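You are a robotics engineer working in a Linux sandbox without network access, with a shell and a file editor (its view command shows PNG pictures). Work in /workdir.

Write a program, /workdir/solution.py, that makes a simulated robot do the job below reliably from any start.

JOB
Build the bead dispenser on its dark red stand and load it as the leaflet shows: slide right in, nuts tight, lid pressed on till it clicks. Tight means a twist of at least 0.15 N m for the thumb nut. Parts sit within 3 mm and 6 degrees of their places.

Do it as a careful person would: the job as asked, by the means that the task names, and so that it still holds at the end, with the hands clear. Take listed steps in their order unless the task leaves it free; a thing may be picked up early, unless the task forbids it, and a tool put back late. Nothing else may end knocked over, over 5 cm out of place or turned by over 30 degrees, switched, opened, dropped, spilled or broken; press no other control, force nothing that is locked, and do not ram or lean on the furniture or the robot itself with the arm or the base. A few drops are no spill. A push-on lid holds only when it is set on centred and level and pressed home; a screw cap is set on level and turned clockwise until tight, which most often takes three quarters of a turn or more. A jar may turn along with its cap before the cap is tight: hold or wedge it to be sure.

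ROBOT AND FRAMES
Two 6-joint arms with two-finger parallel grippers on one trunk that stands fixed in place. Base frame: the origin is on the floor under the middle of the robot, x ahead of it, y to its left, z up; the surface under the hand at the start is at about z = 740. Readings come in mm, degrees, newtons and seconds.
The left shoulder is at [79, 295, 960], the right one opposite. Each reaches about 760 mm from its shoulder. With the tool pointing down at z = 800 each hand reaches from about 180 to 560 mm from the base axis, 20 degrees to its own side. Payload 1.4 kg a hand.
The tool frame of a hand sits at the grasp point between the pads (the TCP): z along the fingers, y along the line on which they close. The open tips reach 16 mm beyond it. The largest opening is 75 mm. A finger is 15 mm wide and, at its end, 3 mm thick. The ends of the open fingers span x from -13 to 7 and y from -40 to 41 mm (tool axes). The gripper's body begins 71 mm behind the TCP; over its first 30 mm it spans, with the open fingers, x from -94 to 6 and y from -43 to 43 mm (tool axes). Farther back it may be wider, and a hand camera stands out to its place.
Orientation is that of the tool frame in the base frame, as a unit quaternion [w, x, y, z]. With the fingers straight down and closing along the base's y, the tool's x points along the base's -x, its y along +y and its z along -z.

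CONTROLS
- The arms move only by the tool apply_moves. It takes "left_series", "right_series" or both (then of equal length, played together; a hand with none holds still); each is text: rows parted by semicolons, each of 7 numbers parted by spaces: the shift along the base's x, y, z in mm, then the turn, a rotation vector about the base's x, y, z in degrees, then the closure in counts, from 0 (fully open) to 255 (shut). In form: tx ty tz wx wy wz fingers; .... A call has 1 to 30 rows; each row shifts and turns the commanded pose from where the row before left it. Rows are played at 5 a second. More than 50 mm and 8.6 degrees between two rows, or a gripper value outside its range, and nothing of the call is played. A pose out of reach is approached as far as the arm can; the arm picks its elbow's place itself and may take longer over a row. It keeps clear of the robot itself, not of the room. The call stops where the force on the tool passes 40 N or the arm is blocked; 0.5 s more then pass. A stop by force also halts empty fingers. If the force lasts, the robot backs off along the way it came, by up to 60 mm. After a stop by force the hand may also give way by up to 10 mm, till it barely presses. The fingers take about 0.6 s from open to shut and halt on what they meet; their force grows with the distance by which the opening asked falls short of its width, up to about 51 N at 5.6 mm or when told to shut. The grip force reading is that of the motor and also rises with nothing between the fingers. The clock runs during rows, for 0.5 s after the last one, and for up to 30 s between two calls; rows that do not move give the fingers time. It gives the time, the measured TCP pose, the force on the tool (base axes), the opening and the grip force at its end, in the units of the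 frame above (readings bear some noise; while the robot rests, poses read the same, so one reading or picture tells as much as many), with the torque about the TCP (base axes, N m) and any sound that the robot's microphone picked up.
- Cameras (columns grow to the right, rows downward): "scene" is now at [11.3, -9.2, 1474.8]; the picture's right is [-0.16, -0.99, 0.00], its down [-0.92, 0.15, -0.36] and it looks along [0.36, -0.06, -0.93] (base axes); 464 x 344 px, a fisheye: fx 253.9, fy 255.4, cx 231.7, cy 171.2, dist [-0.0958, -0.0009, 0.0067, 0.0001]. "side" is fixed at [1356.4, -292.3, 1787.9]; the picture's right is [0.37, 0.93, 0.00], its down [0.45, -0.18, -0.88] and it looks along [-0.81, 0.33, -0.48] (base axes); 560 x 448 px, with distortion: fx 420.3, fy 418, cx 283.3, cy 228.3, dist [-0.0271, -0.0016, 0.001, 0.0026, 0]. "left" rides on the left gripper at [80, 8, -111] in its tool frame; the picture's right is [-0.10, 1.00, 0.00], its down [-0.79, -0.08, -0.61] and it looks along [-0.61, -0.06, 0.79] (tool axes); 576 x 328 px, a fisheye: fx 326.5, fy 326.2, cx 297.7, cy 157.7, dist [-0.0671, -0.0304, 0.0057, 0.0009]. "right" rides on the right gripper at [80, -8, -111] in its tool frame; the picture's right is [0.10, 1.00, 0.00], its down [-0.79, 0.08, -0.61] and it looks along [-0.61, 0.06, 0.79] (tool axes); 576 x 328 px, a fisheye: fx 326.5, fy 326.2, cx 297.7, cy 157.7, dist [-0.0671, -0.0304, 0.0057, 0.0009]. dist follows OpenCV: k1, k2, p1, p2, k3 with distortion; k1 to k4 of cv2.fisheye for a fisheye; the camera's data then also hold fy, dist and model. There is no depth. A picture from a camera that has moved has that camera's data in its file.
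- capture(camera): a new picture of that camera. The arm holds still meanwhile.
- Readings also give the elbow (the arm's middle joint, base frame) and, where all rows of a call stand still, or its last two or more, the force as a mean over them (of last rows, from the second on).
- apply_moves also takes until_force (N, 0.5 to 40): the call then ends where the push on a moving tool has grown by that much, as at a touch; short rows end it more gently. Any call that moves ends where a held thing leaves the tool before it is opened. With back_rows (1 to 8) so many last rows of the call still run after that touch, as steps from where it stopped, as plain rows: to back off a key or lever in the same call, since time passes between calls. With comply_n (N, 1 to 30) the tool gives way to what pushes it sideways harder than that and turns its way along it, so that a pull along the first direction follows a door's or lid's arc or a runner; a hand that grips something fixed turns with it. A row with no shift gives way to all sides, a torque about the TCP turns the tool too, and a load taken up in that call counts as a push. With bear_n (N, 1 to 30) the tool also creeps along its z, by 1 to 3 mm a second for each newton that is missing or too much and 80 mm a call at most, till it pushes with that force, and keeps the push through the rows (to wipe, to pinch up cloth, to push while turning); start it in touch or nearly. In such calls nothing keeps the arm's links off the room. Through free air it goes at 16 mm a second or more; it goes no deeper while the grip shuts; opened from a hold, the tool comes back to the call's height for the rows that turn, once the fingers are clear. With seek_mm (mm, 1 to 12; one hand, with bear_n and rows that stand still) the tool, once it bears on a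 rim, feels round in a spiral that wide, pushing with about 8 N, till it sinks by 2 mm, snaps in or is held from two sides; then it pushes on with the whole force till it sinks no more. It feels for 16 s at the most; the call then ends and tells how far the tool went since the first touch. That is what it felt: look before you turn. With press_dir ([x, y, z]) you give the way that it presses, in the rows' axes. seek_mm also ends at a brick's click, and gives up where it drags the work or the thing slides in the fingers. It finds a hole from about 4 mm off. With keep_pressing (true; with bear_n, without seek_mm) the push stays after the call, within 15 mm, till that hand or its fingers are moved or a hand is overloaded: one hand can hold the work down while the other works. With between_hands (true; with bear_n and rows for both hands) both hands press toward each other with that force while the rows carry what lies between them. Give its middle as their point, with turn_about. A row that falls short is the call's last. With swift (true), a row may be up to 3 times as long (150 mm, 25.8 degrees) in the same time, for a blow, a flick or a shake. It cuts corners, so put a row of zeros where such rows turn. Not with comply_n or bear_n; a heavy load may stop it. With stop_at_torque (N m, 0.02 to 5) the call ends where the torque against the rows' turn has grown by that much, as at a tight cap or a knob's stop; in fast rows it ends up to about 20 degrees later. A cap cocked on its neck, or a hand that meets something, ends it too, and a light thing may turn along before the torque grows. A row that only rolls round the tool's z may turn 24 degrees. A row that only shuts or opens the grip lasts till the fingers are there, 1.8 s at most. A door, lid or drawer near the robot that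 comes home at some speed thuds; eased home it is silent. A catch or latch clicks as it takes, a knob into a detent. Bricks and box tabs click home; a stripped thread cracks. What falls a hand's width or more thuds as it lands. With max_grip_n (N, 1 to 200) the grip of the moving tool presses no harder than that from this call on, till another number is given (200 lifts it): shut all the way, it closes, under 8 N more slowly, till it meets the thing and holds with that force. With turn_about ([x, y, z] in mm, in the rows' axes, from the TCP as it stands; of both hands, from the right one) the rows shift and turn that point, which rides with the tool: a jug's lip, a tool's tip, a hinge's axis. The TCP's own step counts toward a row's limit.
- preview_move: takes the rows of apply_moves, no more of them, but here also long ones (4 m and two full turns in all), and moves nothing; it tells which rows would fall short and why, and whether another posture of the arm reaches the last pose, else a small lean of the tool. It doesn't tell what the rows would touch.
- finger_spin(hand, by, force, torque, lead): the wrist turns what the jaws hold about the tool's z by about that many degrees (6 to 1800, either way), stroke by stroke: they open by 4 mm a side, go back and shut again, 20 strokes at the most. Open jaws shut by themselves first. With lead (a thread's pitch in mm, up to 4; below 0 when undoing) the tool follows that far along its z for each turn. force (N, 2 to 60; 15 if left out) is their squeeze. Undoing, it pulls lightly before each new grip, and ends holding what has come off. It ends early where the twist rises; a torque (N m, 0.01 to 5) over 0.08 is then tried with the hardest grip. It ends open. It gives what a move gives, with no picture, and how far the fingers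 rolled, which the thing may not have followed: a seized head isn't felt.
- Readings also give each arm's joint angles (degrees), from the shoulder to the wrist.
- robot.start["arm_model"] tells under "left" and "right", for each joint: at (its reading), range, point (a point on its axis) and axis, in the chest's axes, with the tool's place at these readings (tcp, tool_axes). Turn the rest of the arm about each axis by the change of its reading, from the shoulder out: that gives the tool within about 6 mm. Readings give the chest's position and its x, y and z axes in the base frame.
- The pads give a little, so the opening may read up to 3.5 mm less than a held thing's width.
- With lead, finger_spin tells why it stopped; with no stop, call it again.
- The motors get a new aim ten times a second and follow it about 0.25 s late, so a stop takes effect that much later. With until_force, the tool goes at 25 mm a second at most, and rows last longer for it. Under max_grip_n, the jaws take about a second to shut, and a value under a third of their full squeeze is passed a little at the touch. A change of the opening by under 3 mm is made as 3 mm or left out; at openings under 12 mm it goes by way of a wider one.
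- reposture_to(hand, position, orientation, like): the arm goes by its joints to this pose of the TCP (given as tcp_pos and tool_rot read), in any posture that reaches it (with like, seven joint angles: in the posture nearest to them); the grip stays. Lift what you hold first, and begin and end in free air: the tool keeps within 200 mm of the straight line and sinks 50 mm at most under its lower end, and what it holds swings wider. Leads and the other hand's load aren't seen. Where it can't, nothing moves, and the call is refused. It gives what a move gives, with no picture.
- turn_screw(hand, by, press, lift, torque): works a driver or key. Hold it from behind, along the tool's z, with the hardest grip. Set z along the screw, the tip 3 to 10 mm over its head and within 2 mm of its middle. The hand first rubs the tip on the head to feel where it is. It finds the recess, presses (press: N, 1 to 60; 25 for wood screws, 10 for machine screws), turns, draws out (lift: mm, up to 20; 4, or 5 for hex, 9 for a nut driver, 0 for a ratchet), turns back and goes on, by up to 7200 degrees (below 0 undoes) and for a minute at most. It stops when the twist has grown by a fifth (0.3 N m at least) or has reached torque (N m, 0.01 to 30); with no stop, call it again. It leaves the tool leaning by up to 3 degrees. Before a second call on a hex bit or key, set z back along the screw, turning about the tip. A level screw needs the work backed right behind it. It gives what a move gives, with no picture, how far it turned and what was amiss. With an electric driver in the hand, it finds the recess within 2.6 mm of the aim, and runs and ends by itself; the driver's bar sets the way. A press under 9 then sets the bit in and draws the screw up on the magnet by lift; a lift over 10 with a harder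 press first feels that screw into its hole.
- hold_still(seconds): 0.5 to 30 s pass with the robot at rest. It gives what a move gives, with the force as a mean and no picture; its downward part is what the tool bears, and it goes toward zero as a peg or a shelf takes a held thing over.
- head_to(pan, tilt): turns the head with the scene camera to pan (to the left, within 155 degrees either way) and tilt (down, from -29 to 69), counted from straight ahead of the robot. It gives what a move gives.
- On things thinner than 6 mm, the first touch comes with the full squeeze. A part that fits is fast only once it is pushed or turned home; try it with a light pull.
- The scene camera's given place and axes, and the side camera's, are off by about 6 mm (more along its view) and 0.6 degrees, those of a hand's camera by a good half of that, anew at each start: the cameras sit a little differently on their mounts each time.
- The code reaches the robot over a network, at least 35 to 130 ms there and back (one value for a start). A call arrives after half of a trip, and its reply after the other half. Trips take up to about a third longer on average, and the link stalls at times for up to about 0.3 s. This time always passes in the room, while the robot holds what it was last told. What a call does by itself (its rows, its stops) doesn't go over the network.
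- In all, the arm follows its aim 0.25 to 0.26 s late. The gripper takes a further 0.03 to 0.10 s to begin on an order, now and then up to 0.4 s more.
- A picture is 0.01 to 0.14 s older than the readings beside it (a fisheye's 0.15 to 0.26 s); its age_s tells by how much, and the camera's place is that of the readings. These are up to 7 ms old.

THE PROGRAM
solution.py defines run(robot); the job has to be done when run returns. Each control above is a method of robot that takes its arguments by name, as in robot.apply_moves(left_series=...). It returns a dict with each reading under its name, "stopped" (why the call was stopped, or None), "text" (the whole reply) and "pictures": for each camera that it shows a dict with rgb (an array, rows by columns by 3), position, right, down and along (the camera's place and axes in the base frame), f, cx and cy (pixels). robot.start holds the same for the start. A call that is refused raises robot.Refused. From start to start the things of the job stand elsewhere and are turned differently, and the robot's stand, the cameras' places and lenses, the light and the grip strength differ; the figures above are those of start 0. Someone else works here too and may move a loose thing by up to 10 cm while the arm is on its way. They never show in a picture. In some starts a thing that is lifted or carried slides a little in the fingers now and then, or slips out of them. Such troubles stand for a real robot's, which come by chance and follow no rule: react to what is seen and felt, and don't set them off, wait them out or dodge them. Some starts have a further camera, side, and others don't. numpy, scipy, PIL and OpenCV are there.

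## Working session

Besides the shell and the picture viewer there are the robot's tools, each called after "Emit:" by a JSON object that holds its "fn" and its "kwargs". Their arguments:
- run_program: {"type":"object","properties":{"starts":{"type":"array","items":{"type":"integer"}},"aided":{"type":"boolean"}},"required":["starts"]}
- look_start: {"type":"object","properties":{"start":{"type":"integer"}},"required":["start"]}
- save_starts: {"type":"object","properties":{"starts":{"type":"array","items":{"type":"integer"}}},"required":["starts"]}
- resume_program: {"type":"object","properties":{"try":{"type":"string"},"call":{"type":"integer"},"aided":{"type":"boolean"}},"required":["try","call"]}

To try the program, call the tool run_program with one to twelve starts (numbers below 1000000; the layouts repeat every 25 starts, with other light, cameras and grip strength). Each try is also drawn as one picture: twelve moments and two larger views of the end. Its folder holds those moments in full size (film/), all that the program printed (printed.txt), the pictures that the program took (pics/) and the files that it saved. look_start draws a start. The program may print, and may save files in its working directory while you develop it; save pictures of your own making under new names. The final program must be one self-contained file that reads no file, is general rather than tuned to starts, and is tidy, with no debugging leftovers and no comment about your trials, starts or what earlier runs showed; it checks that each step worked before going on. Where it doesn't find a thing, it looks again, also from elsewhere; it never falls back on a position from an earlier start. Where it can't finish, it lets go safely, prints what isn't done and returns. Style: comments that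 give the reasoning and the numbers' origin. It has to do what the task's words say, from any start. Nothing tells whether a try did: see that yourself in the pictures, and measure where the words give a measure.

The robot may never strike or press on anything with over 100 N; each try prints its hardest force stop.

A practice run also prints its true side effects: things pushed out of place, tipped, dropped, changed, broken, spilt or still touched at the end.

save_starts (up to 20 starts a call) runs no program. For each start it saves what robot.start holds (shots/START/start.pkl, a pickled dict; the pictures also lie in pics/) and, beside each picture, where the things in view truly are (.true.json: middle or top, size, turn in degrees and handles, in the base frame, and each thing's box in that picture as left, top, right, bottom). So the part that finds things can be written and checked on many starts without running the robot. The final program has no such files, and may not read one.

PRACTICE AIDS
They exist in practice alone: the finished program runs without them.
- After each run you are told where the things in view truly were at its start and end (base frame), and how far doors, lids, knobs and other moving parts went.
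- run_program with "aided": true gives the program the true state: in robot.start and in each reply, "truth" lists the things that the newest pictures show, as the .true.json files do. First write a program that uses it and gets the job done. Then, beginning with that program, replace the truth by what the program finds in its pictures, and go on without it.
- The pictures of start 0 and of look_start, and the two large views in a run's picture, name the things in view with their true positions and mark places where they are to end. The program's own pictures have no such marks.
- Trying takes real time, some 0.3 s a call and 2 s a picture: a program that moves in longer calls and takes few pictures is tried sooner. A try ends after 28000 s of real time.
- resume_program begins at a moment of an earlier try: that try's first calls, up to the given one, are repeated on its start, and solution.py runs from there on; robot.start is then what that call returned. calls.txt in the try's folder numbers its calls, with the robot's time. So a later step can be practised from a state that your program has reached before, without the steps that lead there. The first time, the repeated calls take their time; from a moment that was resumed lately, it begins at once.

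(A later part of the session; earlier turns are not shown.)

```bash
cd /workdir; cat src/d_arm.py src/e_plan.py
```

```text
# ---------------------------------------------------------------------- arms

class Stuck(Exception):
    """A step can't be finished."""


class Lost(Exception):
    """A part isn't where it was thought to be: moved, missed or dropped."""

    def __init__(self, part, why):
        super().__init__(f"{part.kind}: {why}")
        self.part = part


def between(side, A, B, step, straight=True):
    """Hand poses from A (left out) to B, on a straight line or by the joints.

    They lie at most `step` mm apart, and turn by a degree per 4.5 mm of that.
    """
    d, qa, qb = difference(B, A), joints(side, A), joints(side, B)
    n = 1
    for _ in range(6):
        poses = [nudged(A, d * t) if straight else forward(side, qa + (qb - qa) * t) for t in np.linspace(0, 1, n + 1)]
        steps = np.array([difference(b, a) for a, b in zip(poses, poses[1:])])
        excess = max(norm(steps[:, :3]).max() / step, norm(steps[:, 3:]).max() / min(8, step / 4.5))
        if excess <= 1:
            break
        n = int(np.ceil(n * excess))
    return poses[1:]


def closure_for(opening):
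    return int(round(np.clip(255 * (1 - opening / 75), 0, 255)))


class Arm:
    """One arm: what it was told, what it reads and where the hand truly is.

    The true hand follows from the readings by six joint offsets and a shift of
    the arm's base, which are fitted to sightings of the stand, and by the play
    in the first joint. That leaves about 1 mm; the last picture corrects it.
    """

    # Spread of the offsets (degrees) and of the shift (mm), and the play to either side.
    SPREAD, PLAY = np.array([1.2, 0.6, 0.6, 2, 2, 3, 16, 14, 4]), 0.12
    # The controller keeps these balls around the hand off these prisms, the core of the
    # robot's beam and the feet of its arms; fitted to the answers of preview_move.
    BODY = [(5, 0, 0, 125, 425, 0, 840), (60, 300, 0, 0, 0, 45, 960), (60, -300, 0, 0, 0, 45, 960)]
    GUARD = np.array([(-8, 0, -10, 50), (-55, 0, -45, 92), (-44, 0, -143, 128)])

    def __init__(self, robot, side):
        self.robot, self.side = robot, side
        self.errors, self.sightings = np.zeros(9), []
        self.slop, self.swing = 0.0, None   # the first joint's place in its play, and its reading
        self.take(robot.start)
        self.aim, self.closure = self.read, 0
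        self.bias = np.zeros(6)             # added to commands, against friction and sag
        self.local = np.eye(4)              # the last picture's correction
        self.anchored = False               # whether that comes from the stand
        self.lens = Lens(robot.start["pictures"][side])
        self.nominal = inv(self.read) @ camera_pose(robot.start["pictures"][side])
        self.mount = self.nominal           # the camera's true pose in the hand frame
        self.held = None                    # the part in hand
        self.grasp = np.eye(4)              # its pose there
        self.view = None                    # the last view from this hand

    def take(self, reply, passed=()):
        """Notes a reply's readings; the hand got there through the poses `passed`."""
        w, x, y, z = reply[self.side + "_tool_rot"]
        R = Rotation.from_quat([x, y, z, w]).as_matrix()
        self.read = pose(reply[self.side + "_tcp_pos"], R) @ PINCH
        self.opening = reply[self.side + "_opening"]
        self.reply = reply
        for swing in joints(self.side, np.array([*passed, self.read]))[:, 0]:
            if self.swing is not None:
                self.slop = np.clip(self.slop - 0.5 * (swing - self.swing), -self.PLAY, self.PLAY)
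            self.swing = swing

    def angles(self):
        return joints(self.side, self.read) + [self.slop, 0, 0, 0, 0, 0]

    def model(self, q, errors=None):
        errors = self.errors if errors is None else errors
        return shifted(forward(self.side, q + errors[:6]), errors[6:])

    @property
    def hand(self):
        return self.local @ self.model(self.angles())

    def learn(self, q, hand, fit):
        """Adds a sighting: at the joint angles q, `fit` to the stand put the hand here."""
        # Each counts as good to 1 mm and 0.25 degrees at best, taken at the stand.
        weight = np.linalg.cholesky(np.linalg.inv(fit.cov + np.diag([1, 1, 1, 0.06, 0.06, 0.06]))).T
        self.sightings.append((q, inv(hand) @ fit.T, fit.T, weight))

        def misfits(errors):
            found = [w @ difference(self.model(q, errors) @ seen, stand) for q, seen, stand, w in self.sightings]
            return np.concatenate([errors / self.SPREAD] + [e / (1 + e @ e / 16) ** 0.25 for e in found])

        self.errors = least_squares(misfits, self.errors, max_nfev=4).x

    def seen_at(self, hand):
        """Takes the hand's true pose from a picture; a held part goes along."""
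        self.local = hand @ inv(self.model(self.angles()))
        if self.held:
            self.held.T = hand @ self.grasp

    def unbiased(self, T):
        """The reading at which the true hand is at T."""
        T = shifted(inv(self.local) @ T, -self.errors[6:])
        return forward(self.side, joints(self.side, T) - self.errors[:6])

    def slack(self, T):
        """Degrees left to the nearest joint limit at the true hand poses T.

        The elbow is straight at 14 degrees. Within 10 degrees of that, friction
        reads as tens of newtons, so this counts as the limit; and the bend
        counts by a third, as the last degrees add next to no reach. The robot's
        own body is a limit too, with 3 mm of room for a degree.
        """
        q = joints(self.side, shifted(T, -self.errors[6:])) - self.errors[:6]
        room = (gaps(apply(T, self.GUARD[:, :3]), self.BODY, table=False) - self.GUARD[:, 3]).min(-1)
        return np.minimum(np.minimum(q - JOINT_LOW, JOINT_HIGH - q).min(-1), np.minimum(q[..., 2] - 24, room) / 3)

    def play(self, aims, **options):
        """Plays one row per commanded pose. Returns why it was stopped, or None."""
        for first in range(0, len(aims), 30):
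            rows, part = [], aims[first:first + 30]
            for aim in part:
                step = difference(aim @ inv(PINCH), self.aim @ inv(PINCH))
                rows.append(" ".join(f"{v:.3f}" for v in step) + f" {self.closure}")
                self.aim = aim
            reply = self.robot.apply_moves(**{self.side + "_series": "; ".join(rows)}, **options)
            self.take(reply, [T for T in part if not reply["stopped"] and norm(T[:3, 3] - self.aim[:3, 3]) > 8])
            if reply["stopped"] or "bear_n" in options:
                # After a stop, or after pressing, the command is where the hand has got to.
                self.aim = self.read
            if self.held and ("left the tool" in (reply["stopped"] or "") or self.opening < GRIPS[self.held.kind][1] - 7):
                raise Lost(self.unhand(), "it slipped out of the fingers")
            if reply["stopped"]:
                return reply["stopped"]
        return None

    def resync(self, share):
        """Moves the command, as it is remembered, toward the readings.

        The robot's own command shifts where a row falls short, and creeps by
        tenths of a millimetre a call. In free air the hand rests near it.
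        """
        self.aim = nudged(self.aim, share * difference(self.read, self.aim))

    def unhand(self):
        """Notes that the hand is empty, and gives the part that it held."""
        part, part.T = self.held, self.hand @ self.grasp
        self.held, self.grasp, self.bias = None, np.eye(4), np.zeros(6)
        return part

    def go(self, *poses, step=12.0, **options):
        """Moves the true hand through poses on straight lines."""
        aims = [self.aim]
        for T in poses:
            aim = nudged(self.unbiased(T) @ self.grasp, self.bias) @ inv(self.grasp)
            aims += between(self.side, aims[-1], aim, step)
        return self.play(aims[1:], **options)

    def settle(self, T, within=0.6, lever=0.0, tries=6):
        """Corrects until the readings put the hand at T, or gives up. Errors are
        taken at the held part, if any; `lever` is how far from there, in mm, a
        turn about the vertical still matters.

        Friction scatters each stop by about 0.5 mm (1 mm in height), so only a
        part of each error is fed back.
        """
        for _ in range(tries):
            error = difference(T @ self.grasp, self.hand @ self.grasp)
            if np.hypot(norm(error[:2]), lever * np.radians(error[5])) < within and abs(error[2]) < 2 * within:
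                return True
            self.bias = np.clip(self.bias + 0.6 * error, -6, 6)
            self.go(T)
        return False

    def jaws(self, opening, **options):
        """Sets the opening and waits for the fingers."""
        self.closure = closure_for(opening)
        return self.play([self.aim] * 2, **options)

    def picture(self):
        """A view from the hand, placed where the hand is thought to be."""
        # A picture is up to 0.26 s old, so the hand rests a little longer first.
        time.sleep(0.25)
        picture = self.robot.capture(camera=self.side)["pictures"][self.side]
        self.read = camera_pose(picture) @ inv(self.nominal)
        self.view = View(picture, self.hand @ self.mount, self.hand, self.opening)
        self.seen_at(self.hand)
        return self.view


# ------------------------------------------------------------------ planning
# Obstacles are upright prisms with rounded corners that stand on the table:
# rows of x, y, yaw, half length, half width, corner radius and top. The hand
# is a set of balls: rows of x, y, z and radius in the hand frame.

def prism(T, x=0.0, y=0.0, half=(0.0, 0.0), corner=0.0, top=0.0):
    p = apply(T, [x, y, top])
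    return [p[0], p[1], yaw_of(T), *half, corner, p[2]]


def hand_balls(side, opening):
    # Fingers: x and z from the TCP, and half the thickness there.
    finger = np.array([(5, 12.5, 2), (0, 14, 2), (4, 0, 3), (-10, 0, 3), (3, -11, 4), (-19, -11, 4),
                       (1, -22, 6), (-14, -22, 6), (-28, -22, 6), (-3, -42, 10), (-26, -42, 10),
                       (-50, -44, 10), (-3, -62, 10), (-68, -54, 10), (-85, -60, 10)], float)
    balls = [(x, s * (opening / 2 + r), z, r) for x, z, r in finger for s in (1, -1)]
    balls += [(x, y, z, 10) for x in (-84, -57, -30, -4) for y in (-36, 0, 36) for z in (-80, -115)]
    # The camera, its stalk and the wrist get a few mm more than their size.
    balls += [(83, 8 * SIDE[side], -115, 22), (55, 0, -125, 18), (25, 0, -130, 18), (-44, 0, -166, 55)]
    return np.array(balls) - [0, 0, PINCH[2, 3], 0]


def gaps(points, prisms, table=True):
    """Distance of each point to the nearest prism or the table."""
    nearest = points[..., 2] - TABLE if table else np.full(points.shape[:-1], 999.0)
    for x, y, yaw, a, b, corner, top in prisms:
        c, s = np.cos(np.radians(yaw)), np.sin(np.radians(yaw))
        dx, dy = points[..., 0] - x, points[..., 1] - y
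        u, v = np.abs(c * dx + s * dy) - a, np.abs(c * dy - s * dx) - b
        beside = np.hypot(np.maximum(u, 0), np.maximum(v, 0)) + np.minimum(np.maximum(u, v), 0) - corner
        above = points[..., 2] - top
        nearest = np.minimum(nearest, np.where((beside > 0) & (above > 0), np.hypot(beside, above),
                                               np.maximum(beside, above)))
    return nearest


def clearance(hands, balls, prisms):
    """The least gap, for each hand pose, between its balls and the obstacles."""
    return (gaps(apply(hands, balls[:, :3]), prisms) - balls[:, 3]).min(-1)


def tip_depth(lean):
    """How far the fingertips reach below the pinch point."""
    c, s = np.cos(np.radians(lean)), np.sin(np.radians(lean))
    return np.maximum(8 * c - 5 * np.minimum(s, 0), 6 * c + 7 * s)


def way_up(arm, T, z):
    """Poses from T up to the height z, drawn in only as far as the reach demands."""
    inward = -upright([0, 0, 0], bearing(arm.side, T[:3, 3]))[:3, 0]
    poses, pull = [T], 0.0
    for rise in np.arange(10, z - T[2, 3] + 10, 10):
        pulls = pull + np.arange(0, 12, 2)
        options = pose(T[:3, 3] + rise * UP + np.outer(pulls, inward), T[:3, :3])
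        k = np.argmax(np.minimum(arm.slack(options), 3))
        poses.append(options[k])
        pull = pulls[k]
    return poses


def route(arm, start, goal, balls, prisms, lowest=0):
    """The lowest way that keeps clear, as closely spaced poses; else the clearest."""
    best, ends = None, np.array([start, goal])
    at_ends = np.minimum(clearance(ends, balls, prisms), 25) - 3
    for z in [TABLE + height for height in (0, 70, 110, 150, 190, 230, 280) if height >= lowest]:
        up, down = way_up(arm, start, z), way_up(arm, goal, z)
        path = np.array(up + between(arm.side, up[-1], down[-1], 12, straight=False) + down[-2::-1])
        # 25 mm allow for lag and cut corners; near the ends less has to do.
        away = norm(path[:, None, :3, 3] - ends[:, :3, 3])
        need = np.minimum((at_ends + 0.25 * away).min(1), 25)
        spare = np.minimum(clearance(path, balls, prisms) - need, 10 * arm.slack(path)).min()
        if spare >= 0:
            return path
        if best is None or spare > best[0]:
            best = spare, path
    return best[1]


# Every part is gripped on something round, so the hand may come from any side.
# Per kind: where that lies along the part's x, its width, and the height on the
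# part that the fingertips have to stay above.
GRIPS = {"slide": (56.5, 15.8, 21.4), "cover": (0, 35.6, 6.0), "nut": (0, 21.7, 1.0),
         "cup": (0, 44.0, 4.5), "tube": (0, 40.0, 63.5), "bead": (0, 20.0, 2.5), "lid": (0, 41.5, 0.5)}
# Leaning outward reaches farther; leaning back keeps the camera off the robot's beam.
YAWS, LEANS = np.arange(0, 360, 5), np.arange(-25, 51, 5)
ALL_GRIPS = np.array(list(itertools.product(YAWS, LEANS))).T
HOVER = 40.0


def grip_pose(kind, T, yaw, lean):
    """The hand that grips a part at T; `yaw` counts from the part's own."""
    x, _, floor = GRIPS[kind]
    height = floor + 1.5 + tip_depth(lean)
    return hand_at(apply(T, [x, 0, 0]) + np.multiply.outer(height, UP), yaw_of(T) + yaw, lean)


def grip_costs(arm, kind, T, prisms, clutter=(), spare=7.0):
    """A cost for each of YAWS by LEANS; infinite where the hand can't get there.

    The jaws are open by `spare` mm a side. Little lean, room at the joints and
    room around the hand all count in a grip's favour.
    """
    yaw, lean = ALL_GRIPS
    hands = grip_pose(kind, T, yaw, lean)
    room = np.minimum(arm.slack(hands), arm.slack(shifted(hands, HOVER * UP)))
    ok = room > 1
    near = [p for p in prisms if gaps(T[:3, 3], [p], table=False) < 240]
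    balls = hand_balls(arm.side, GRIPS[kind][1] + 2 * spare)
    # The table is allowed for by the grip's height, so the fingertips don't count here.
    points = apply(hands[ok], balls[:, :3])
    gap = np.minimum(gaps(points, near, table=False) - balls[:, 3], np.where(balls[:, 2] < -30,
                     points[..., 2] - TABLE - balls[:, 3], 99)).min(-1)
    cost = np.full(len(yaw), np.inf)
    low = balls[:, 2] > -35
    loose = (gaps(points[:, low], clutter, table=False) - balls[low, 3]).min(-1)
    cost[ok] = np.where(gap > 0.5, np.abs(lean[ok]) / 10 + (lean[ok] < 0) + 3 * ramp(room[ok], 12, 3.5) + 4 * ramp(gap, 8, 0)
                        + 30 * ramp(room[ok], 3.5, 1) + 4 * ramp(loose, 5, -3), np.inf)
    return cost.reshape(len(YAWS), len(LEANS))
```

```bash
cd /workdir; cat src/c_vision.py; cat dev/brief.py
```

```text
# -------------------------------------------------------------------- vision

def first_hits(rays, solids):
    """Which solid each unit ray from the origin meets first (-1: none), and how far off."""
    planes = np.float32(solids.swapaxes(0, 1))
    slope = (planes[..., :3].reshape(-1, 3) @ np.float32(rays.T)).reshape(*planes.shape[:2], -1)
    t = -planes[..., 3:] / (slope + 1e-12)
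    enter = (t * (slope < 0)).max(0)
    distance = np.where(enter < np.where(slope < 0, np.inf, t).min(0), enter, np.inf)
    nearest = distance.min(0)
    return np.where(np.isfinite(nearest), distance.argmin(0), -1), nearest


def sample(image, uv, how=cv2.INTER_LINEAR):
    uv = uv.astype(np.float32)
    return cv2.remap(image, uv[..., 0], uv[..., 1], how, borderMode=cv2.BORDER_REPLICATE)


class Lens:
    """The fisheye model of the head and hand cameras, in camera axes."""

    def __init__(self, picture):
        self.f = np.array([picture["f"], picture.get("fy", picture["f"])])
        self.centre = np.array([picture["cx"], picture["cy"]])
        self.k = np.r_[np.asarray(picture.get("dist", [0] * 4), float)[3::-1], 1.0]
        self.size = np.array(picture["rgb"].shape[1::-1])

    def project(self, points):
        r = np.maximum(norm(points[..., :2]), 1e-9)
        angle = np.minimum(np.arctan2(r, points[..., 2]), 1.25)
        scale = angle * np.polyval(self.k, angle ** 2) / r
        return self.centre + self.f * points[..., :2] * scale[..., None]

    def rays(self, uv):
        xy = (uv - self.centre) / self.f
        angle = d = np.maximum(norm(xy), 1e-9)
        for _ in range(10):
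            angle = np.minimum(d / np.polyval(self.k, angle ** 2), 1.3)
        return np.concatenate([xy * (np.sin(angle) / d)[..., None], np.cos(angle)[..., None]], -1)

    def coarse_rays(self):
        return self.rays(np.stack(np.meshgrid(*[np.arange(0.0, n, 4) for n in self.size]), -1))

    def shows(self, points, border=4):
        # Beyond 58 degrees off the axis the lens is dark and smeared.
        uv = self.project(points)
        return (((uv > border) & (uv < self.size - 1 - border)).all(-1)
                & (points[..., 2] > np.cos(np.radians(58)) * norm(points)))


def camera_pose(picture):
    u, _, v = np.linalg.svd(np.array([picture["right"], picture["down"], picture["along"]]).T)
    return pose(picture["position"], u @ v)


class Fit:
    """A fitted pose, the share of the outline that was found, and its covariance."""

    def __init__(self, T, score=0.0, count=0, cov=None):
        self.T, self.score, self.count, self.cov = T, score, count, cov


class View:
    """One picture, with its camera's pose and the solids that block its sight."""

    # Brightness, red against green and blue against yellow. Colour counts for
    # more than brightness, so that shadows make weaker edges than things do.
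    MIX = np.array([[0.33, 0.33, 0.33], [0.9, -0.9, 0], [-0.45, -0.45, 0.9]], np.float32)

    def __init__(self, picture, T, hand=None, opening=0.0):
        self.lens, self.T, self.hand, self.opening = Lens(picture), T, hand, opening
        rgb = cv2.GaussianBlur(picture["rgb"].astype(np.float32) / 255, (0, 0), 0.6)
        self.mixed = rgb @ self.MIX.T
        hue, saturation, value = cv2.split(cv2.cvtColor(rgb, cv2.COLOR_RGB2HSV))
        self.vivid = saturation * value / (value + 0.04)

        def tint(middle, half, pale, full):
            return ramp(np.abs(wrap(hue - middle)), half + 10, half) * ramp(self.vivid, pale, full)

        # How much each pixel looks like each colour. Hues hold under any light;
        # glare only makes things paler. Brass, white and clear things have no map.
        self.looks = np.zeros((HAND + 1,) + hue.shape, np.float32)
        self.looks[RED] = tint(351, 13, 0.2, 0.42)
        self.looks[WOOD] = tint(38, 16, 0.12, 0.32)
        self.looks[PURPLE] = tint(278, 24, 0.08, 0.26)
        # The catch cup's green has a hue near 150, that of the capsule cups near 130.
        self.looks[GREEN] = tint(150, 30, 0.2, 0.42) * ramp(hue, 122, 146)
        self.looks[DARK] = -np.log(self.mixed[..., 0] + 0.05) / 0.8

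    def move_to(self, T):
        """Takes T as the camera's pose; the hand goes along."""
        if self.hand is not None:
            self.hand = T @ inv(self.T) @ self.hand
        self.T = T

    def surroundings(self, others=()):
        """Solids in camera axes, and colours, of the hand and of (shape, pose) pairs."""
        solids, colours = [np.zeros((0, FACETS + 2, 4))], []
        if self.hand is not None:
            solids.append(hand_solids(self.opening) @ inv(self.hand) @ self.T)
            colours += [HAND] * len(solids[-1])
        for shape, T in others:
            local = inv(T) @ self.T
            _, own, own_colours = shape.seen_from(local[:3, 3])
            solids.append(own @ local)
            colours += own_colours
        return np.concatenate(solids), colours

    def scene(self, shape, T, around):
        """A shape's edges (own frame); all solids (camera axes), its own first;
        their colours, with that of the void at the end; and which are its own."""
        local = inv(T) @ self.T
        edges, solids, colours = shape.seen_from(local[:3, 3])
        own = np.arange(len(colours) + len(around[1]) + 1) < len(colours)
        return edges, np.concatenate([solids @ local, around[0]]), np.array(colours + around[1] + [NOTHING]), own

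    def in_picture(self, edges, T):
        """Pixels and pixel normals of edge samples."""
        local = inv(self.T) @ T
        uv = self.lens.project(apply(local, edges[:, :3]))
        along = self.lens.project(apply(local, edges[:, :3] + 0.5 * edges[:, 3:6])) - uv
        return uv, along[:, ::-1] * [1, -1] / (norm(along)[:, None] + 1e-9)

    def visible_edges(self, shape, T, around):
        """The edge samples in sight, and the colours due on their two sides."""
        edges, solids, colours, own = self.scene(shape, T, around)
        points = apply(inv(self.T) @ T, edges[:, :3])
        keep = self.lens.shows(points)
        edges, points = edges[keep], points[keep]
        uv, normal = self.in_picture(edges, T)
        rays = self.lens.rays(np.concatenate([uv - 0.6 * normal, uv + 0.6 * normal]))
        hit, distance = (a.reshape(2, -1) for a in first_hits(rays, solids))
        sides, covered = colours[hit], distance < norm(points) - 2.5
        # In sight: one side at least lies open, and nothing else is in front on either.
        keep = ~covered.all(0) & ~(covered & ~own[hit]).any(0) & (sides != HAND).all(0)
        keep &= (sides[0] != sides[1]) | (edges[:, 6] > 0)
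        return edges[keep], sides[:, keep]

    def find_edges(self, uv, normal, sides, spread):
        """Offset along its normal, in pixels, of the likeliest edge; and its weight."""
        reach = np.ceil(2.5 * spread + 3)
        steps = np.arange(-reach, reach + 0.1, 0.5)
        grid = uv[:, None] + steps[:, None] * normal[:, None]
        along = 1.2 * (normal[:, ::-1] * [1, -1])[:, None]
        profile = sum(sample(self.mixed, grid + k * along, cv2.INTER_CUBIC) for k in (-1, 0, 1)) / 3
        strength = norm(profile[:, 6:-2] - profile[:, 2:-6])
        strength /= 0.7 * profile[..., 0].mean(1, keepdims=True) + 0.15
        # An edge is likelier where the expected colours lie on the expected sides.
        agree = np.zeros_like(strength)
        for colour in set(sides.ravel()) - {NOTHING, WHITE, CLEAR, BRASS}:
            look = sample(self.looks[colour], grid)
            sign = (sides[1] == colour).astype(float) - (sides[0] == colour)
            agree += sign[:, None] * (look[:, 8:] - look[:, :-8])
        plain = (sides[0] == sides[1]) | np.isin(sides, (WHITE, CLEAR, BRASS)).any(0)
        agree = np.clip(2 * agree + np.where(plain, 0.7, 0.25)[:, None], 0, 1)
        steps, inner = steps[5:-5], strength[:, 1:-1]
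        peak = (inner >= strength[:, :-2]) & (inner > strength[:, 2:])
        merit = peak * ramp(inner, 0.02, 0.4) ** 0.5 * agree[:, 1:-1] * np.exp(-0.5 * (steps / spread) ** 2)
        i, j = np.arange(len(uv)), merit.argmax(1)
        a, b, c = strength[i, j], strength[i, j + 1], strength[i, j + 2]
        weight = ramp(b, 0.03, 0.12) * agree[i, j + 1] * (merit[i, j] > 0)
        offset = steps[j] + 0.25 * (a - c) / np.minimum(a - 2 * b + c, -1e-6)
        return np.where(weight > 0, offset, 0), weight

    def fit(self, shape, T0, doubt, others=(), spread=4.0, centre=None):
        """Fits a shape's outline, starting at the pose T0.

        `doubt` gives the standard deviations of T0 along and about the base
        axes (turning about `centre`), or its covariance; `spread` is the likely
        error in pixels.
        """
        centre = T0[:3, 3] if centre is None else centre
        around, prior = self.surroundings(others), np.linalg.inv(doubt if np.ndim(doubt) > 1 else np.diag(np.square(doubt)))
        x, T = np.zeros(6), T0
        spreads = [s for s in (16, 11, 8, 5.5, 4, 3, 2) if s <= spread] + [1.5, 1.2, 1.0]
        for k, s in enumerate(spreads):
            if k % 3 == 0 or k == len(spreads) - 1:
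                edges, sides = self.visible_edges(shape, T, around)
            if len(edges) < 8:
                return Fit(T0)
            uv, normal = self.in_picture(edges, T)
            offset, weight = self.find_edges(uv, normal, sides, s)
            points, to_camera = apply(T, edges[:, :3]), inv(self.T)
            moves = [np.broadcast_to(a, points.shape) for a in np.eye(3)]
            moves += [np.cross(np.radians(a), points - centre - x[:3]) for a in np.eye(3)]
            J = np.stack([((self.lens.project(apply(to_camera, points + 0.01 * m)) - uv) * normal).sum(1)
                          for m in moves], 1) / 0.01
            step = np.zeros(6)
            for k in range(5):
                # Cauchy weights let stray edges fade; a sample is good to about s pixels.
                w = weight / (1 + ((offset - J @ step) / ((0.5 if k else 2) * s)) ** 2) / s ** 2
                H = J.T @ (J * w[:, None]) + prior
                step = np.linalg.solve(H, J.T @ (w * offset) - prior @ x)
            x = x + step
            T = twist(x, centre) @ T0
        score = (weight * (np.abs(offset - J @ step) < 0.9)).mean()
        return Fit(T, score, len(edges), np.linalg.inv(H))

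    def fit_around(self, shape, T0, doubt, shifts, others=(), spread=4.0, centre=None):
        """The best of the fits that start `shifts` mm to either side across the line of sight."""
        best = Fit(T0)
        for a, b in sorted(itertools.product(shifts, shifts), key=norm):
            start = shifted(T0, self.T[:3, :2] @ [a, b])
            found = self.fit(shape, start, doubt, others, spread, centre)
            if found.score * found.count ** 0.5 > 1.03 * best.score * best.count ** 0.5:
                best = found
            if best.score > 0.8:
                break
        return best

    def colour_match(self, shape, T, colour, others=()):
        """How much the shape's visible area looks like `colour`, how much the band
        around it does, and which share of the area is in sight."""
        edges, solids, colours, own = self.scene(shape, T, self.surroundings(others))
        uv = self.lens.project(apply(inv(self.T) @ T, edges[:, :3]))
        low, high = uv.min(0), uv.max(0)
        pad = 0.12 * (high - low).max() + 2
        grid = np.stack(np.meshgrid(*np.linspace(low - pad, high + pad, 26).T), -1)
        rays = self.lens.rays(grid.reshape(-1, 2))
        alone = first_hits(rays, solids[own[:-1]])[0]
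        hit, shown = first_hits(rays, solids)[0], self.lens.shows(rays, 1)
        look = sample(self.looks[colour], grid).ravel()
        inside = shown & own[hit] & (colours[hit] == colour)
        outside = shown & (alone < 0) & ~np.isin(colours[hit], (colour, HAND))
        return (look[inside].sum() / max(inside.sum(), 1), look[outside].sum() / max(outside.sum(), 1),
                inside.sum() / max((colours[alone] == colour).sum(), 1))

    def expected(self, others):
        """The colour that known things give every fourth pixel; HAND also beyond the lens's rim."""
        solids, colours = self.surroundings(others)
        rays = self.lens.coarse_rays()
        hit = np.array([first_hits(row, solids)[0] for row in rays])
        return np.where(self.lens.shows(rays, 1), np.array(colours + [NOTHING])[hit], HAND)

    def at(self, image, points, shrunk=1):
        """One of the view's images, read where the points show."""
        return sample(image, self.lens.project(apply(inv(self.T), points))[None] / shrunk)[0]

    def on_level(self, uv, z):
        """Where the pixels' rays meet the level z."""
        rays = self.lens.rays(np.asarray(uv, float)) @ self.T[:3, :3].T
        return self.T[:3, 3] + rays * ((z - self.T[2, 3]) / np.minimum(rays[..., 2:], -1e-3))
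"""brief.py RUN.. : one line per step, flags for trouble."""
import sys,re
for run in sys.argv[1:]:
    print('==',run); cur=None; out=[]
    for l in open(run+'/out.txt'):
        w=l.split()
        if not w: continue
        if l.startswith('STEP'): out.append([' '.join(w[1:-1])+':']); continue
        if not out: out.append(['prep:'])
        o=out[-1]
        if l.startswith('TAKE'): o.append(f'{w[2][0]}{w[3]}/{w[4]}')
        elif l.startswith('ASIDE'): o.append('ASIDE')
        elif l.startswith('TIGHTEN'): o.append(f'T({w[1][0]}{w[2]})'); o.append('')
        elif w[0]=='turn': o[-1]=f'{w[2]}t,{w[3]}h'
        elif w[0]=='PECK':
            if o[-1].startswith('peck'): o[-1]='peck%d'%(int(o[-1][4:])+1)
            else: o.append('peck1')
        elif w[0]=='left' and w[1]!='mount': o.append(f'c{w[2]}')
        elif w[0]=='PILE': o.append(f'pile{w[3]}')
        elif w[0]=='low' and o[0]=='lid:':
            f=l.strip().rstrip(']').split()[-1]
            if o[-1].startswith('F'): o[-1]='F'+f
            else: o.append('F'+f)
        elif w[0]=='WIDE': o.append('wide')
        elif w[0]=='LAG': o.append('LAG')
        elif re.match('Looking|Stopped|Done|Trace|The top|Trouble|REFUSED|[A-Za-z]*Error',l): o.append('<'+l.strip().replace('Looking again for the ','')[:70]+'>')
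    print(' | '.join(' '.join(o) for o in out if len(o)>1))
```

```bash
cd /workdir; ls runs | tail -12; python3 dev/brief.py runs/018_*
```

```text
016_start14
016_start27
016_start3
016_start42
016_start5
017_start42
018_start0
018_start16
018_start3
018_start42
018_start7
018_start9
== runs/018_start0
slide: l5.6/-5 peck1 c0.96 | cover: l0.9/0 peck1 c0.8 | nut 1: l7.9/25 peck1 c0.77 T(l35) 6.1t,3h | nut 2: l2.8/0 peck1 c0.77 T(l5) 6.2t,3h | catch cup: l14.8/45 peck1 c0.67 | tube: r8.0/40 peck20 <tube: it didn't go in, and needs a new grip> r8.0/40 peck20 <tube: it didn't go in, and needs a new grip> r8.0/40 peck1 c0.49 | bead 1: l3.5/0 c0.64 | bead 2: l5.3/0 c0.63 | bead 3: l5.5/0 c0.62 | count of the beads: pile0.99 | lid: l9.6/40 F12.8 c0.87 <Done: the dispenser is built and loaded.>
== runs/018_start16
slide: ASIDE l3.4/0 r2.1/0 <slide: it isn't where it was> r2.2/0 peck1 c0.96 | cover: l5.1/25 peck1 c0.8 | nut 1: r8.6/30 peck1 c0.76 T(r45) 6.2t,3h | nut 2: l3.1/0 peck1 c0.84 T(l15) 6.1t,3h | catch cup: r6.9/-20 peck1 c0.75 | tube: r7.2/35 wide peck1 c0.66 | bead 1: r4.8/0 c0.56 | bead 2: r4.8/0 c0.62 | bead 3: r8.3/0 c0.65 | count of the beads: pile0.14 pile0.3 | lid: r9.2/35 F10.9 c0.78 <Done: the dispenser is built and loaded.>
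== runs/018_start3
slide: ASIDE l7.5/0 r7.5/35 peck1 c0.92 | cover: l6.1/30 peck1 c0.72 | nut 1: l10.8/40 peck1 c0.72 T(l50) 6.4t,3h | nut 2: l4.7/0 <nut: it isn't where it was> l4.8/0 peck3 c0.81 T(l25) 6.0t,3h | catch cup: ASIDE l20.4/40 r7.0/-15 peck1 c0.8 | tube: l9.4/45 peck2 c0.38 | bead 1: l4.8/0 c0.66 | bead 2: r5.8/0 c0.58 | bead 3: r7.8/0 c0.53 | count of the beads: pile0.6 | lid: r11.6/45 F10.2 c0.76 <Done: the dispenser is built and loaded.>
== runs/018_start42
slide: r0.0/0 peck1 c0.96 | cover: r6.1/30 peck1 c0.72 | nut 1: r2.8/0 peck1 c0.86 T(r0) 6.1t,3h | nut 2: r3.4/0 peck1 c0.79 T(r0) 6.0t,3h | catch cup: r8.4/-15 peck1 c0.85 | tube: r0.0/0 peck1 c0.69 | bead 1: r3.0/0 c0.75 | bead 2: r5.1/-25 c0.72 | bead 3: r7.1/-25 c0.76 | count of the beads: pile0.78 | lid: r1.6/0 F10.6 c0.71 <Done: the dispenser is built and loaded.>
== runs/018_start7
slide: ASIDE l8.5/0 <slide: the fingers didn't close on it> l12.3/40 peck1 c1.0 | cover: l7.1/35 peck1 c0.76 | nut 1: l11.0/40 peck2 c0.7 T(l50) 6.0t,3h | nut 2: l7.6/25 peck1 c0.9 T(l35) 6.1t,3h | catch cup: r12.3/45 wide peck20 <cup: it didn't go in, and needs a new grip> l9.0/35 peck1 c0.74 | tube: ASIDE r8.8/0 l8.0/35 peck1 c0.5 | bead 1: l4.9/0 c0.46 | bead 2: l5.5/0 c0.4 | bead 3: l7.4/25 c0.5 | count of the beads: pile0.47 | lid: ASIDE r14.3/0 l9.6/40 LAG F15.5 <lid: it didn't click, and needs a new grip> l9.6/40 F10.1 c0.89 <Done: the dispenser is built and loaded.>
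== runs/018_start9
slide: r11.1/50 peck1 c0.94 | cover: r43.9/50 peck1 c0.72 | nut 1: r2.9/0 peck1 c0.92 T(r10) 6.2t,3h | nut 2: r12.4/-25 peck5 c0.94 T(r25) 6.1t,3h | catch cup: r6.9/-20 peck1 c0.86 | tube: r4.7/20 wide peck1 c0.71 | bead 1: r3.4/0 c0.67 | bead 2: r5.1/0 c0.71 | bead 3: r5.4/0 c0.71 | count of the beads: pile0.62 | lid: r6.6/25 F10.9 c0.8 <Done: the dispenser is built and loaded.>
```

```bash
cd /workdir; cat src/a_geom.py src/b_shapes.py
```

```text
"""Builds the bead dispenser on its stand and loads it, in the leaflet's order.

Steps: slide, cover, two thumb nuts, catch cup, tube, three beads, lid.

The arms' readings are off by millimetres and degrees, while the fits have
about half a millimetre of play. So the stand, which is screwed to the table,
serves as a calibration target: every part is found, gripped and lined up by
fitting its outline in the hand cameras' pictures. The stand often lies beyond
the reach of a hand that points straight down, so grips lean; a part is set
down with the lean that it was picked up with and so stays level.

Units are mm and degrees. Poses are 4x4 matrices, in the base frame unless
said otherwise. The sizes of the stand, the parts and the hand were measured
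by fitting their outlines in pictures from several sides.
"""
import collections
import functools
import itertools
import time

import cv2
import numpy as np
from scipy.optimize import least_squares
from scipy.spatial import ConvexHull
from scipy.spatial.transform import Rotation

TABLE = 740.0
UP = np.array([0.0, 0.0, 1.0])


# ------------------------------------------------------------------ geometry

def rot(vector):
    return Rotation.from_rotvec(np.radians(vector)).as_matrix()


def rotvec(R):
    return np.degrees(Rotation.from_matrix(R).as_rotvec())


def pose(p=(0, 0, 0), R=np.eye(3)):
    p, R = np.asarray(p, float), np.asarray(R, float)
    T = np.zeros(np.broadcast_shapes(p.shape[:-1], R.shape[:-2]) + (4, 4))
    T[..., :3, :3], T[..., :3, 3], T[..., 3, 3] = R, p, 1
    return T


def upright(p, yaw=0.0):
    return pose(p, rot(np.multiply.outer(yaw, UP)))


def inv(T):
    return np.linalg.inv(T)


def apply(T, points):
    return np.asarray(points, float) @ np.swapaxes(T[..., :3, :3], -1, -2) + (
        T[..., None, :3, 3] if T.ndim > 2 else T[:3, 3])


def shifted(T, by):
    return pose(by) @ T


def twist(x, centre):
    """A turn by x[3:] about `centre`, then a shift by x[:3]."""
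    R = rot(x[3:])
    return pose(x[:3] + centre - R @ centre, R)


def difference(A, B):
    """The shift and the turn that take pose B to pose A."""
    return np.r_[A[:3, 3] - B[:3, 3], rotvec(A[:3, :3] @ B[:3, :3].T)]


def nudged(T, x):
    return twist(np.asarray(x, float), T[:3, 3]) @ T


def yaw_of(T):
    return np.degrees(np.arctan2(T[1, 0], T[0, 0]))


def tilt_of(T):
    return np.degrees(np.arccos(np.clip(T[2, 2], -1, 1)))


def wrap(angle, period=360.0):
    return (angle + period / 2) % period - period / 2


def norm(v):
    v = np.asarray(v)
    return np.sqrt(np.einsum("...i,...i", v, v))


def ramp(x, zero, one):
    return np.clip((x - zero) / (one - zero), 0, 1)


# ---------------------------------------------------------------- kinematics
# Link sizes and joint ranges are those of robot.start["arm_model"], turned to
# all-zero readings. The "hand frame" has the tool's axes, but its origin is
# the pinch point, 8 mm beyond the TCP: the parts are only 13 to 20 mm high,
# and so they are held half way between the TCP and the fingertips.

SIDE = {"left": 1, "right": -1}
PINCH = pose([0, 0, 8.0])
JOINT_LOW = np.array([-148.0, -88, 2, -88, 2, -118])
JOINT_HIGH = np.array([173.0, 118, 175, 88, 178, 118])
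UPPER_ARM, FOREARM, WRIST_LINK = 264.0, np.hypot(60, 245), 74.0
WRIST_IN_HAND = np.array([-44.0, 0, -174.3])


def shoulder(side):
    return np.array([60.0, 300.0 * SIDE[side], 960.0])


def forward(side, q):
    """The hand frame at joint angles q."""
    s = SIDE[side]
    points = shoulder(side) + [[0, 0, 0], [20, 0, 0], [20, 0, 264], [-40, 0, 509],
                               [-40, 0, 583], [-40, 0, 583]]
    axes = np.array([[0, 0, -s], [0, 1, 0], [0, 1, 0], [0, 1, 0], [-s, 0, 0], [0, 1, 0]])
    T = np.eye(4)
    for point, R in zip(points, rot(axes * np.asarray(q)[:, None])):
        T = T @ pose(point - R @ point, R)
    R = np.array([[1.0, 0, 0], [0, 0, -s], [0, s, 0]])
    return T @ pose(points[5] - R @ WRIST_IN_HAND, R)


def joints(side, T):
    """Joint angles for one or many hand poses; out of reach the elbow is straight."""
    x, z = T[..., :3, 0], T[..., :3, 2]
    wrist = T[..., :3, 3] + T[..., :3, :3] @ WRIST_IN_HAND - shoulder(side)
    azimuth = np.arctan2(wrist[..., 1], wrist[..., 0])
    out = np.stack([np.cos(azimuth), np.sin(azimuth), 0 * azimuth], -1)
    pitch = np.arctan2((z * out).sum(-1), z[..., 2]) % (2 * np.pi)
    sideways = np.arcsin(np.clip((z * np.cross(UP, out)).sum(-1), -1, 1))
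    r = norm(wrist[..., :2]) - 20 - WRIST_LINK * np.sin(pitch)
    h = wrist[..., 2] - WRIST_LINK * np.cos(pitch)
    c = (r * r + h * h - UPPER_ARM ** 2 - FOREARM ** 2) / (2 * UPPER_ARM * FOREARM)
    bend = np.arccos(np.clip(c, -1, 1))
    q2 = np.arctan2(r, h) - np.arctan2(FOREARM * np.sin(bend), UPPER_ARM + FOREARM * np.cos(bend))
    q3 = bend + np.arctan2(60, 245)
    x0 = out * np.cos(pitch)[..., None] - UP * np.sin(pitch)[..., None]
    roll = np.arctan2((x * np.cross(z, x0)).sum(-1), (x * x0).sum(-1))
    s = SIDE[side]
    return np.degrees(np.stack([-s * azimuth, q2, q3, pitch - q2 - q3,
                                np.pi / 2 + s * sideways, -s * roll], -1))


def hand_at(point, yaw, lean):
    """Hand pose with level jaws, fingers leaning from straight down toward `yaw`."""
    yaw, lean = np.broadcast_arrays(np.asarray(yaw, float), np.asarray(lean, float))
    turn = rot(np.multiply.outer(yaw, UP)) @ rot(np.multiply.outer(lean, [0, -1.0, 0]))
    return pose(point, turn @ np.diag([-1.0, 1, -1]))


def bearing(side, point):
    d = np.asarray(point)[:2] - shoulder(side)[:2]
    return np.degrees(np.arctan2(d[1], d[0]))


def radius(side, point):
    return norm(np.asarray(point)[..., :2] - shoulder(side)[:2])


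# -------------------------------------------------------------------- shapes
# A shape is a set of convex solids, each of one colour, and of edges. Edge
# samples are rows of point, tangent and a flag: a crease (1) shows even with
# the same colour on both sides; other edges count only where colours differ.

NOTHING, RED, WOOD, PURPLE, GREEN, DARK, BRASS, WHITE, CLEAR, HAND = range(10)
FACETS = 24


def solid(planes):
    """Pads a convex solid's planes (outward normal, offset) to a common count."""
    planes = np.asarray(planes, float)
    return planes[np.minimum(np.arange(FACETS + 2), len(planes) - 1)]


def box(x0, x1, y0, y1, z0, z1):
    return solid([[-1, 0, 0, x0], [1, 0, 0, -x1], [0, -1, 0, y0],
                  [0, 1, 0, -y1], [0, 0, -1, z0], [0, 0, 1, -z1]])


def cylinder(r, z0, z1, x=0.0, y=0.0, taper=0.0):
    """An upright cylinder; with `taper` its radius shrinks by that much toward the top."""
    a = np.arange(FACETS) * 2 * np.pi / FACETS
    c, s, k = np.cos(a), np.sin(a), taper / (z1 - z0)
    return solid(np.vstack([np.c_[c, s, k + 0 * a, -0.996 * r - c * x - s * y - k * z0],
                            [[0, 0, -1, z0], [0, 0, 1, -z1]]]))


def hull(points):
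    return solid(np.unique(ConvexHull(points).equations.round(5), axis=0))


def line(a, b, n, trim=3.0, crease=0):
    a, b = np.array(a, float), np.array(b, float)
    t = (b - a) / norm(b - a)
    along = np.linspace(trim, norm(b - a) - trim, n)
    return np.c_[a + along[:, None] * t, np.tile([*t, crease], (n, 1))]


def outline(corners, z, trim=3.0, crease=0):
    sides = zip(corners, corners[1:] + corners[:1])
    return np.vstack([line((*a, z), (*b, z), 3 + int(norm(np.subtract(a, b)) / 7), trim, crease)
                      for a, b in sides])


def corners_of(x0, x1, y0, y1):
    return [(x0, y0), (x1, y0), (x1, y1), (x0, y1)]


def circle(r, z, x=0.0, y=0.0, n=36, crease=0):
    a = np.arange(n) * 2 * np.pi / n
    c, s = np.cos(a), np.sin(a)
    return np.c_[x + r * c, y + r * s, z + 0 * a, -s, c, 0 * a, crease + 0 * a]


class Shape:
    """Solids and edges in a frame of their own, with z = 0 at the underside."""

    def __init__(self):
        self.solids, self.colours, self.edges, self.rounds, self.ball = [], [], [], [], None

    def block(self, colour, x0, x1, y0, y1, z0, z1, trim=3.0):
        self.add(colour, box(x0, x1, y0, y1, z0, z1))
        corners = corners_of(x0, x1, y0, y1)
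        self.edges += [outline(corners, z0, trim), outline(corners, z1, trim)]
        if z1 - z0 > 15:
            self.edges += [line((*c, z0), (*c, z1), int((z1 - z0) / 5)) for c in corners]
        return self

    def round(self, colour, r, z0, z1, x=0.0, y=0.0, crease=0):
        self.add(colour, cylinder(r, z0, z1, x, y))
        n = 40 if r > 9 else 20 if r > 5 else 10
        self.edges += [circle(r, z0, x, y, n, crease), circle(r, z1, x, y, n, crease)]
        self.rounds.append((r, z0, z1, x, y))
        return self

    def bevel(self, colour, r, z0, z1, taper, crease=0):
        self.edges.append(circle(r - taper, z1, crease=crease))
        return self.add(colour, cylinder(r, z0, z1, taper=taper))

    def rim(self, r, z):
        self.edges.append(circle(r, z, n=28, crease=1))
        return self

    def hole(self, r, z, x=0.0, y=0.0):
        self.edges.append(circle(r, z, x, y, 28 if r > 9 else 12))
        return self.add(DARK, cylinder(r, z - 0.1, z + 0.05, x, y))

    def add(self, colour, planes):
        self.solids.append(planes)
        self.colours.append(colour)
        return self

    def joined(self, other, offset):
        """This shape with another one set on it."""
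        new = Shape()
        new.solids = self.solids + [s @ pose(-np.array(offset)) for s in other.solids]
        new.colours = self.colours + other.colours
        new.edges = self.edges + [e + [*offset, 0, 0, 0, 0] for e in other.edges]
        x, y, z = offset
        new.rounds = self.rounds + [np.add(r, (0, z, z, x, y)) for r in other.rounds]
        return new

    def seen_from(self, eye):
        """Edge samples and solids; round things' flanks depend on the viewpoint."""
        edges, solids, colours = list(self.edges), list(self.solids), list(self.colours)
        for r, z0, z1, x, y in self.rounds:
            d = eye[:2] - [x, y]
            spread = np.arccos(min(1.0, r / max(norm(d), 1e-6)))
            for a in np.arctan2(d[1], d[0]) + np.array([spread, -spread]):
                foot = (x + r * np.cos(a), y + r * np.sin(a))
                edges.append(line((*foot, z0), (*foot, z1), 2 + int((z1 - z0) / 4), 1.0))
        if self.ball:
            # A ball looks like a disc that faces the eye.
            r = self.ball
            d = norm(eye - r * UP)
            z = (eye - r * UP) / d
            x = np.cross(z, [0.6, 0.8, 0.0])
            x /= norm(x)
            T = pose(r * UP + z * r * r / d, np.c_[x, np.cross(z, x), z])
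            rim = circle(r * np.sqrt(1 - (r / d) ** 2), 0)
            edges.append(np.c_[apply(T, rim[:, :3]), rim[:, 3:6] @ T[:3, :3].T, rim[:, 6]])
            solids.append(cylinder(r, -0.1, 0.1) @ inv(T))
            colours.append(PURPLE)
        return np.vstack(edges), np.array(solids), colours


# The stand's frame: origin on the table under the middle of the block, x along
# the channel toward its open end, y away from the side with the chute.
BOARD_TOP, CHANNEL_FLOOR, BLOCK_TOP, COVER_TOP, STUD_TOP = 4.0, 60.0, 81.7, 87.7, 98.0
STUDS = ((45.0, 28.0), (-45.0, -28.0))
RING, RING_TOP = (33.7, -75.7), 9.0
SLIDE_HOME, SOCKET_TOP, TUBE_TOP, LID_HOME = 17.0, COVER_TOP + 14.6, COVER_TOP + 82, COVER_TOP + 76.2
NUT_STARTED, BEAD = 5.3, 9.7    # a nut's height where its thread starts; a bead's radius


def stand_shape():
    s = Shape()
    s.add(WOOD, box(-75, 75, -107.8, 49.8, 0, BOARD_TOP))
    s.edges.append(outline(corners_of(-75, 75, -107.8, 49.8), BOARD_TOP, 4))
    s.add(RED, box(-59.8, 59.8, -39.8, 39.8, BOARD_TOP, CHANNEL_FLOOR))
    for wall in ((-59.8, 59.8, -39.8, -17.5), (-59.8, 59.8, 17.5, 39.8), (-59.8, -50.3, -20, 20)):
        s.add(RED, box(*wall, CHANNEL_FLOOR, BLOCK_TOP))
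    corners = corners_of(-59.8, 59.8, -39.8, 39.8)
    channel = [(59.8, 17.5), (-50.3, 17.5), (-50.3, -17.5), (59.8, -17.5)]
    s.edges += [outline(corners, BOARD_TOP, 4), outline(corners, BLOCK_TOP - 0.2)]
    s.edges += [line((*a, BLOCK_TOP - 0.2), (*b, BLOCK_TOP - 0.2), 10, 4, crease=1)
                for a, b in zip(channel, channel[1:])]
    s.edges += [line((*c, BOARD_TOP), (*c, BLOCK_TOP), 14, 4) for c in corners]
    s.add(PURPLE, box(20.5, 47.5, -53, -30, BOARD_TOP, 30))
    for x, y in STUDS:
        s.round(WHITE, 3, BLOCK_TOP, STUD_TOP, x, y)
    return s.hole(11.6, CHANNEL_FLOOR, 34.0)


def slide_shape():
    s = Shape().block(WOOD, -67.4, 67.4, -16.9, 16.9, 0, 21.4).hole(11.3, 21.4, -17.5)
    return s.round(PURPLE, 7.8, 27.5, 35.8, 56.5).add(PURPLE, cylinder(6.5, 21.4, 37, 56.5))


def cover_shape():
    s = Shape().block(PURPLE, -58, 58, -40, 40, 0, 6, trim=8).round(PURPLE, 17.8, 6, 20.6)
    return s.hole(14.2, 20.6).rim(17.79, 20.6)


def nut_shape():
    return Shape().round(BRASS, 10.75, 5.45, 13.9).round(BRASS, 6.95, 0, 5.45).hole(3.13, 13.9).rim(10.74, 13.9)


def cup_shape():
    return Shape().round(GREEN, 22, 0, 18.1).rim(19.3, 18.1)


def tube_shape():
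    return Shape().round(CLEAR, 13.8, 0, 70.9).round(WHITE, 20, 70.9, 76.2).round(WHITE, 17.4, 76.2, 82).rim(14.9, 82)


def lid_shape():
    return Shape().round(PURPLE, 20.6, 0, 10.6).bevel(PURPLE, 20.6, 10.6, 12.9, 1.5, crease=1)


def bead_shape():
    s = Shape()
    s.ball = BEAD
    return s


def finger_shape(opening):
    """The fingers' outline from the hand camera, in the hand frame."""
    s = Shape()
    for side in (1, -1):
        def at(x, out, z):
            return x, side * (opening / 2 + out), z - PINCH[2, 3]
        s.edges += [line(at(6.6, 2.6, 12.4), at(6.6, 5.4, -3), 10, 0, 1),
                    line(at(6.6, 6.85, -12), at(6.6, 11.6, -24), 6, 0, 1),
                    line(at(-19.85, 0.6, 0), at(-33.8, 0.6, -22), 12, 0, 1),
                    line(at(6.1, 0.6, 13.9), at(6.1, 1.2, 13.9), 4, 0, 1)]
    return s.add(HAND, box(0, 1, 0, 1, -400, -399))


@functools.lru_cache(maxsize=64)
def hand_solids(opening):
    """What the hand hides from its own camera, 1.5 mm larger all round."""
    solids = [box(-94, 8.5, -70, 70, -110, -62)]
    profile = ((8.5, -1.2, 17), (8.5, 4, 17), (-5, -1.2, 17), (-5, 4, 17), (-21, -1.2, 1),
               (8.5, -1.2, -60), (8.5, 24, -60), (8.5, 22, -40), (-62, -1.2, -60), (-62, 22, -60))
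    for side in (1, -1):
        solids.append(hull([(x, side * (opening / 2 + out), z - PINCH[2, 3])
                            for x, out, z in profile]))
    return np.array(solids)


SHAPES = {"slide": slide_shape(), "cover": cover_shape(), "nut": nut_shape(), "cup": cup_shape(),
          "tube": tube_shape(), "bead": bead_shape(), "lid": lid_shape(),
          "rest": Shape().block(WOOD, -75, 75, -25, 25, 0, 12)}
```

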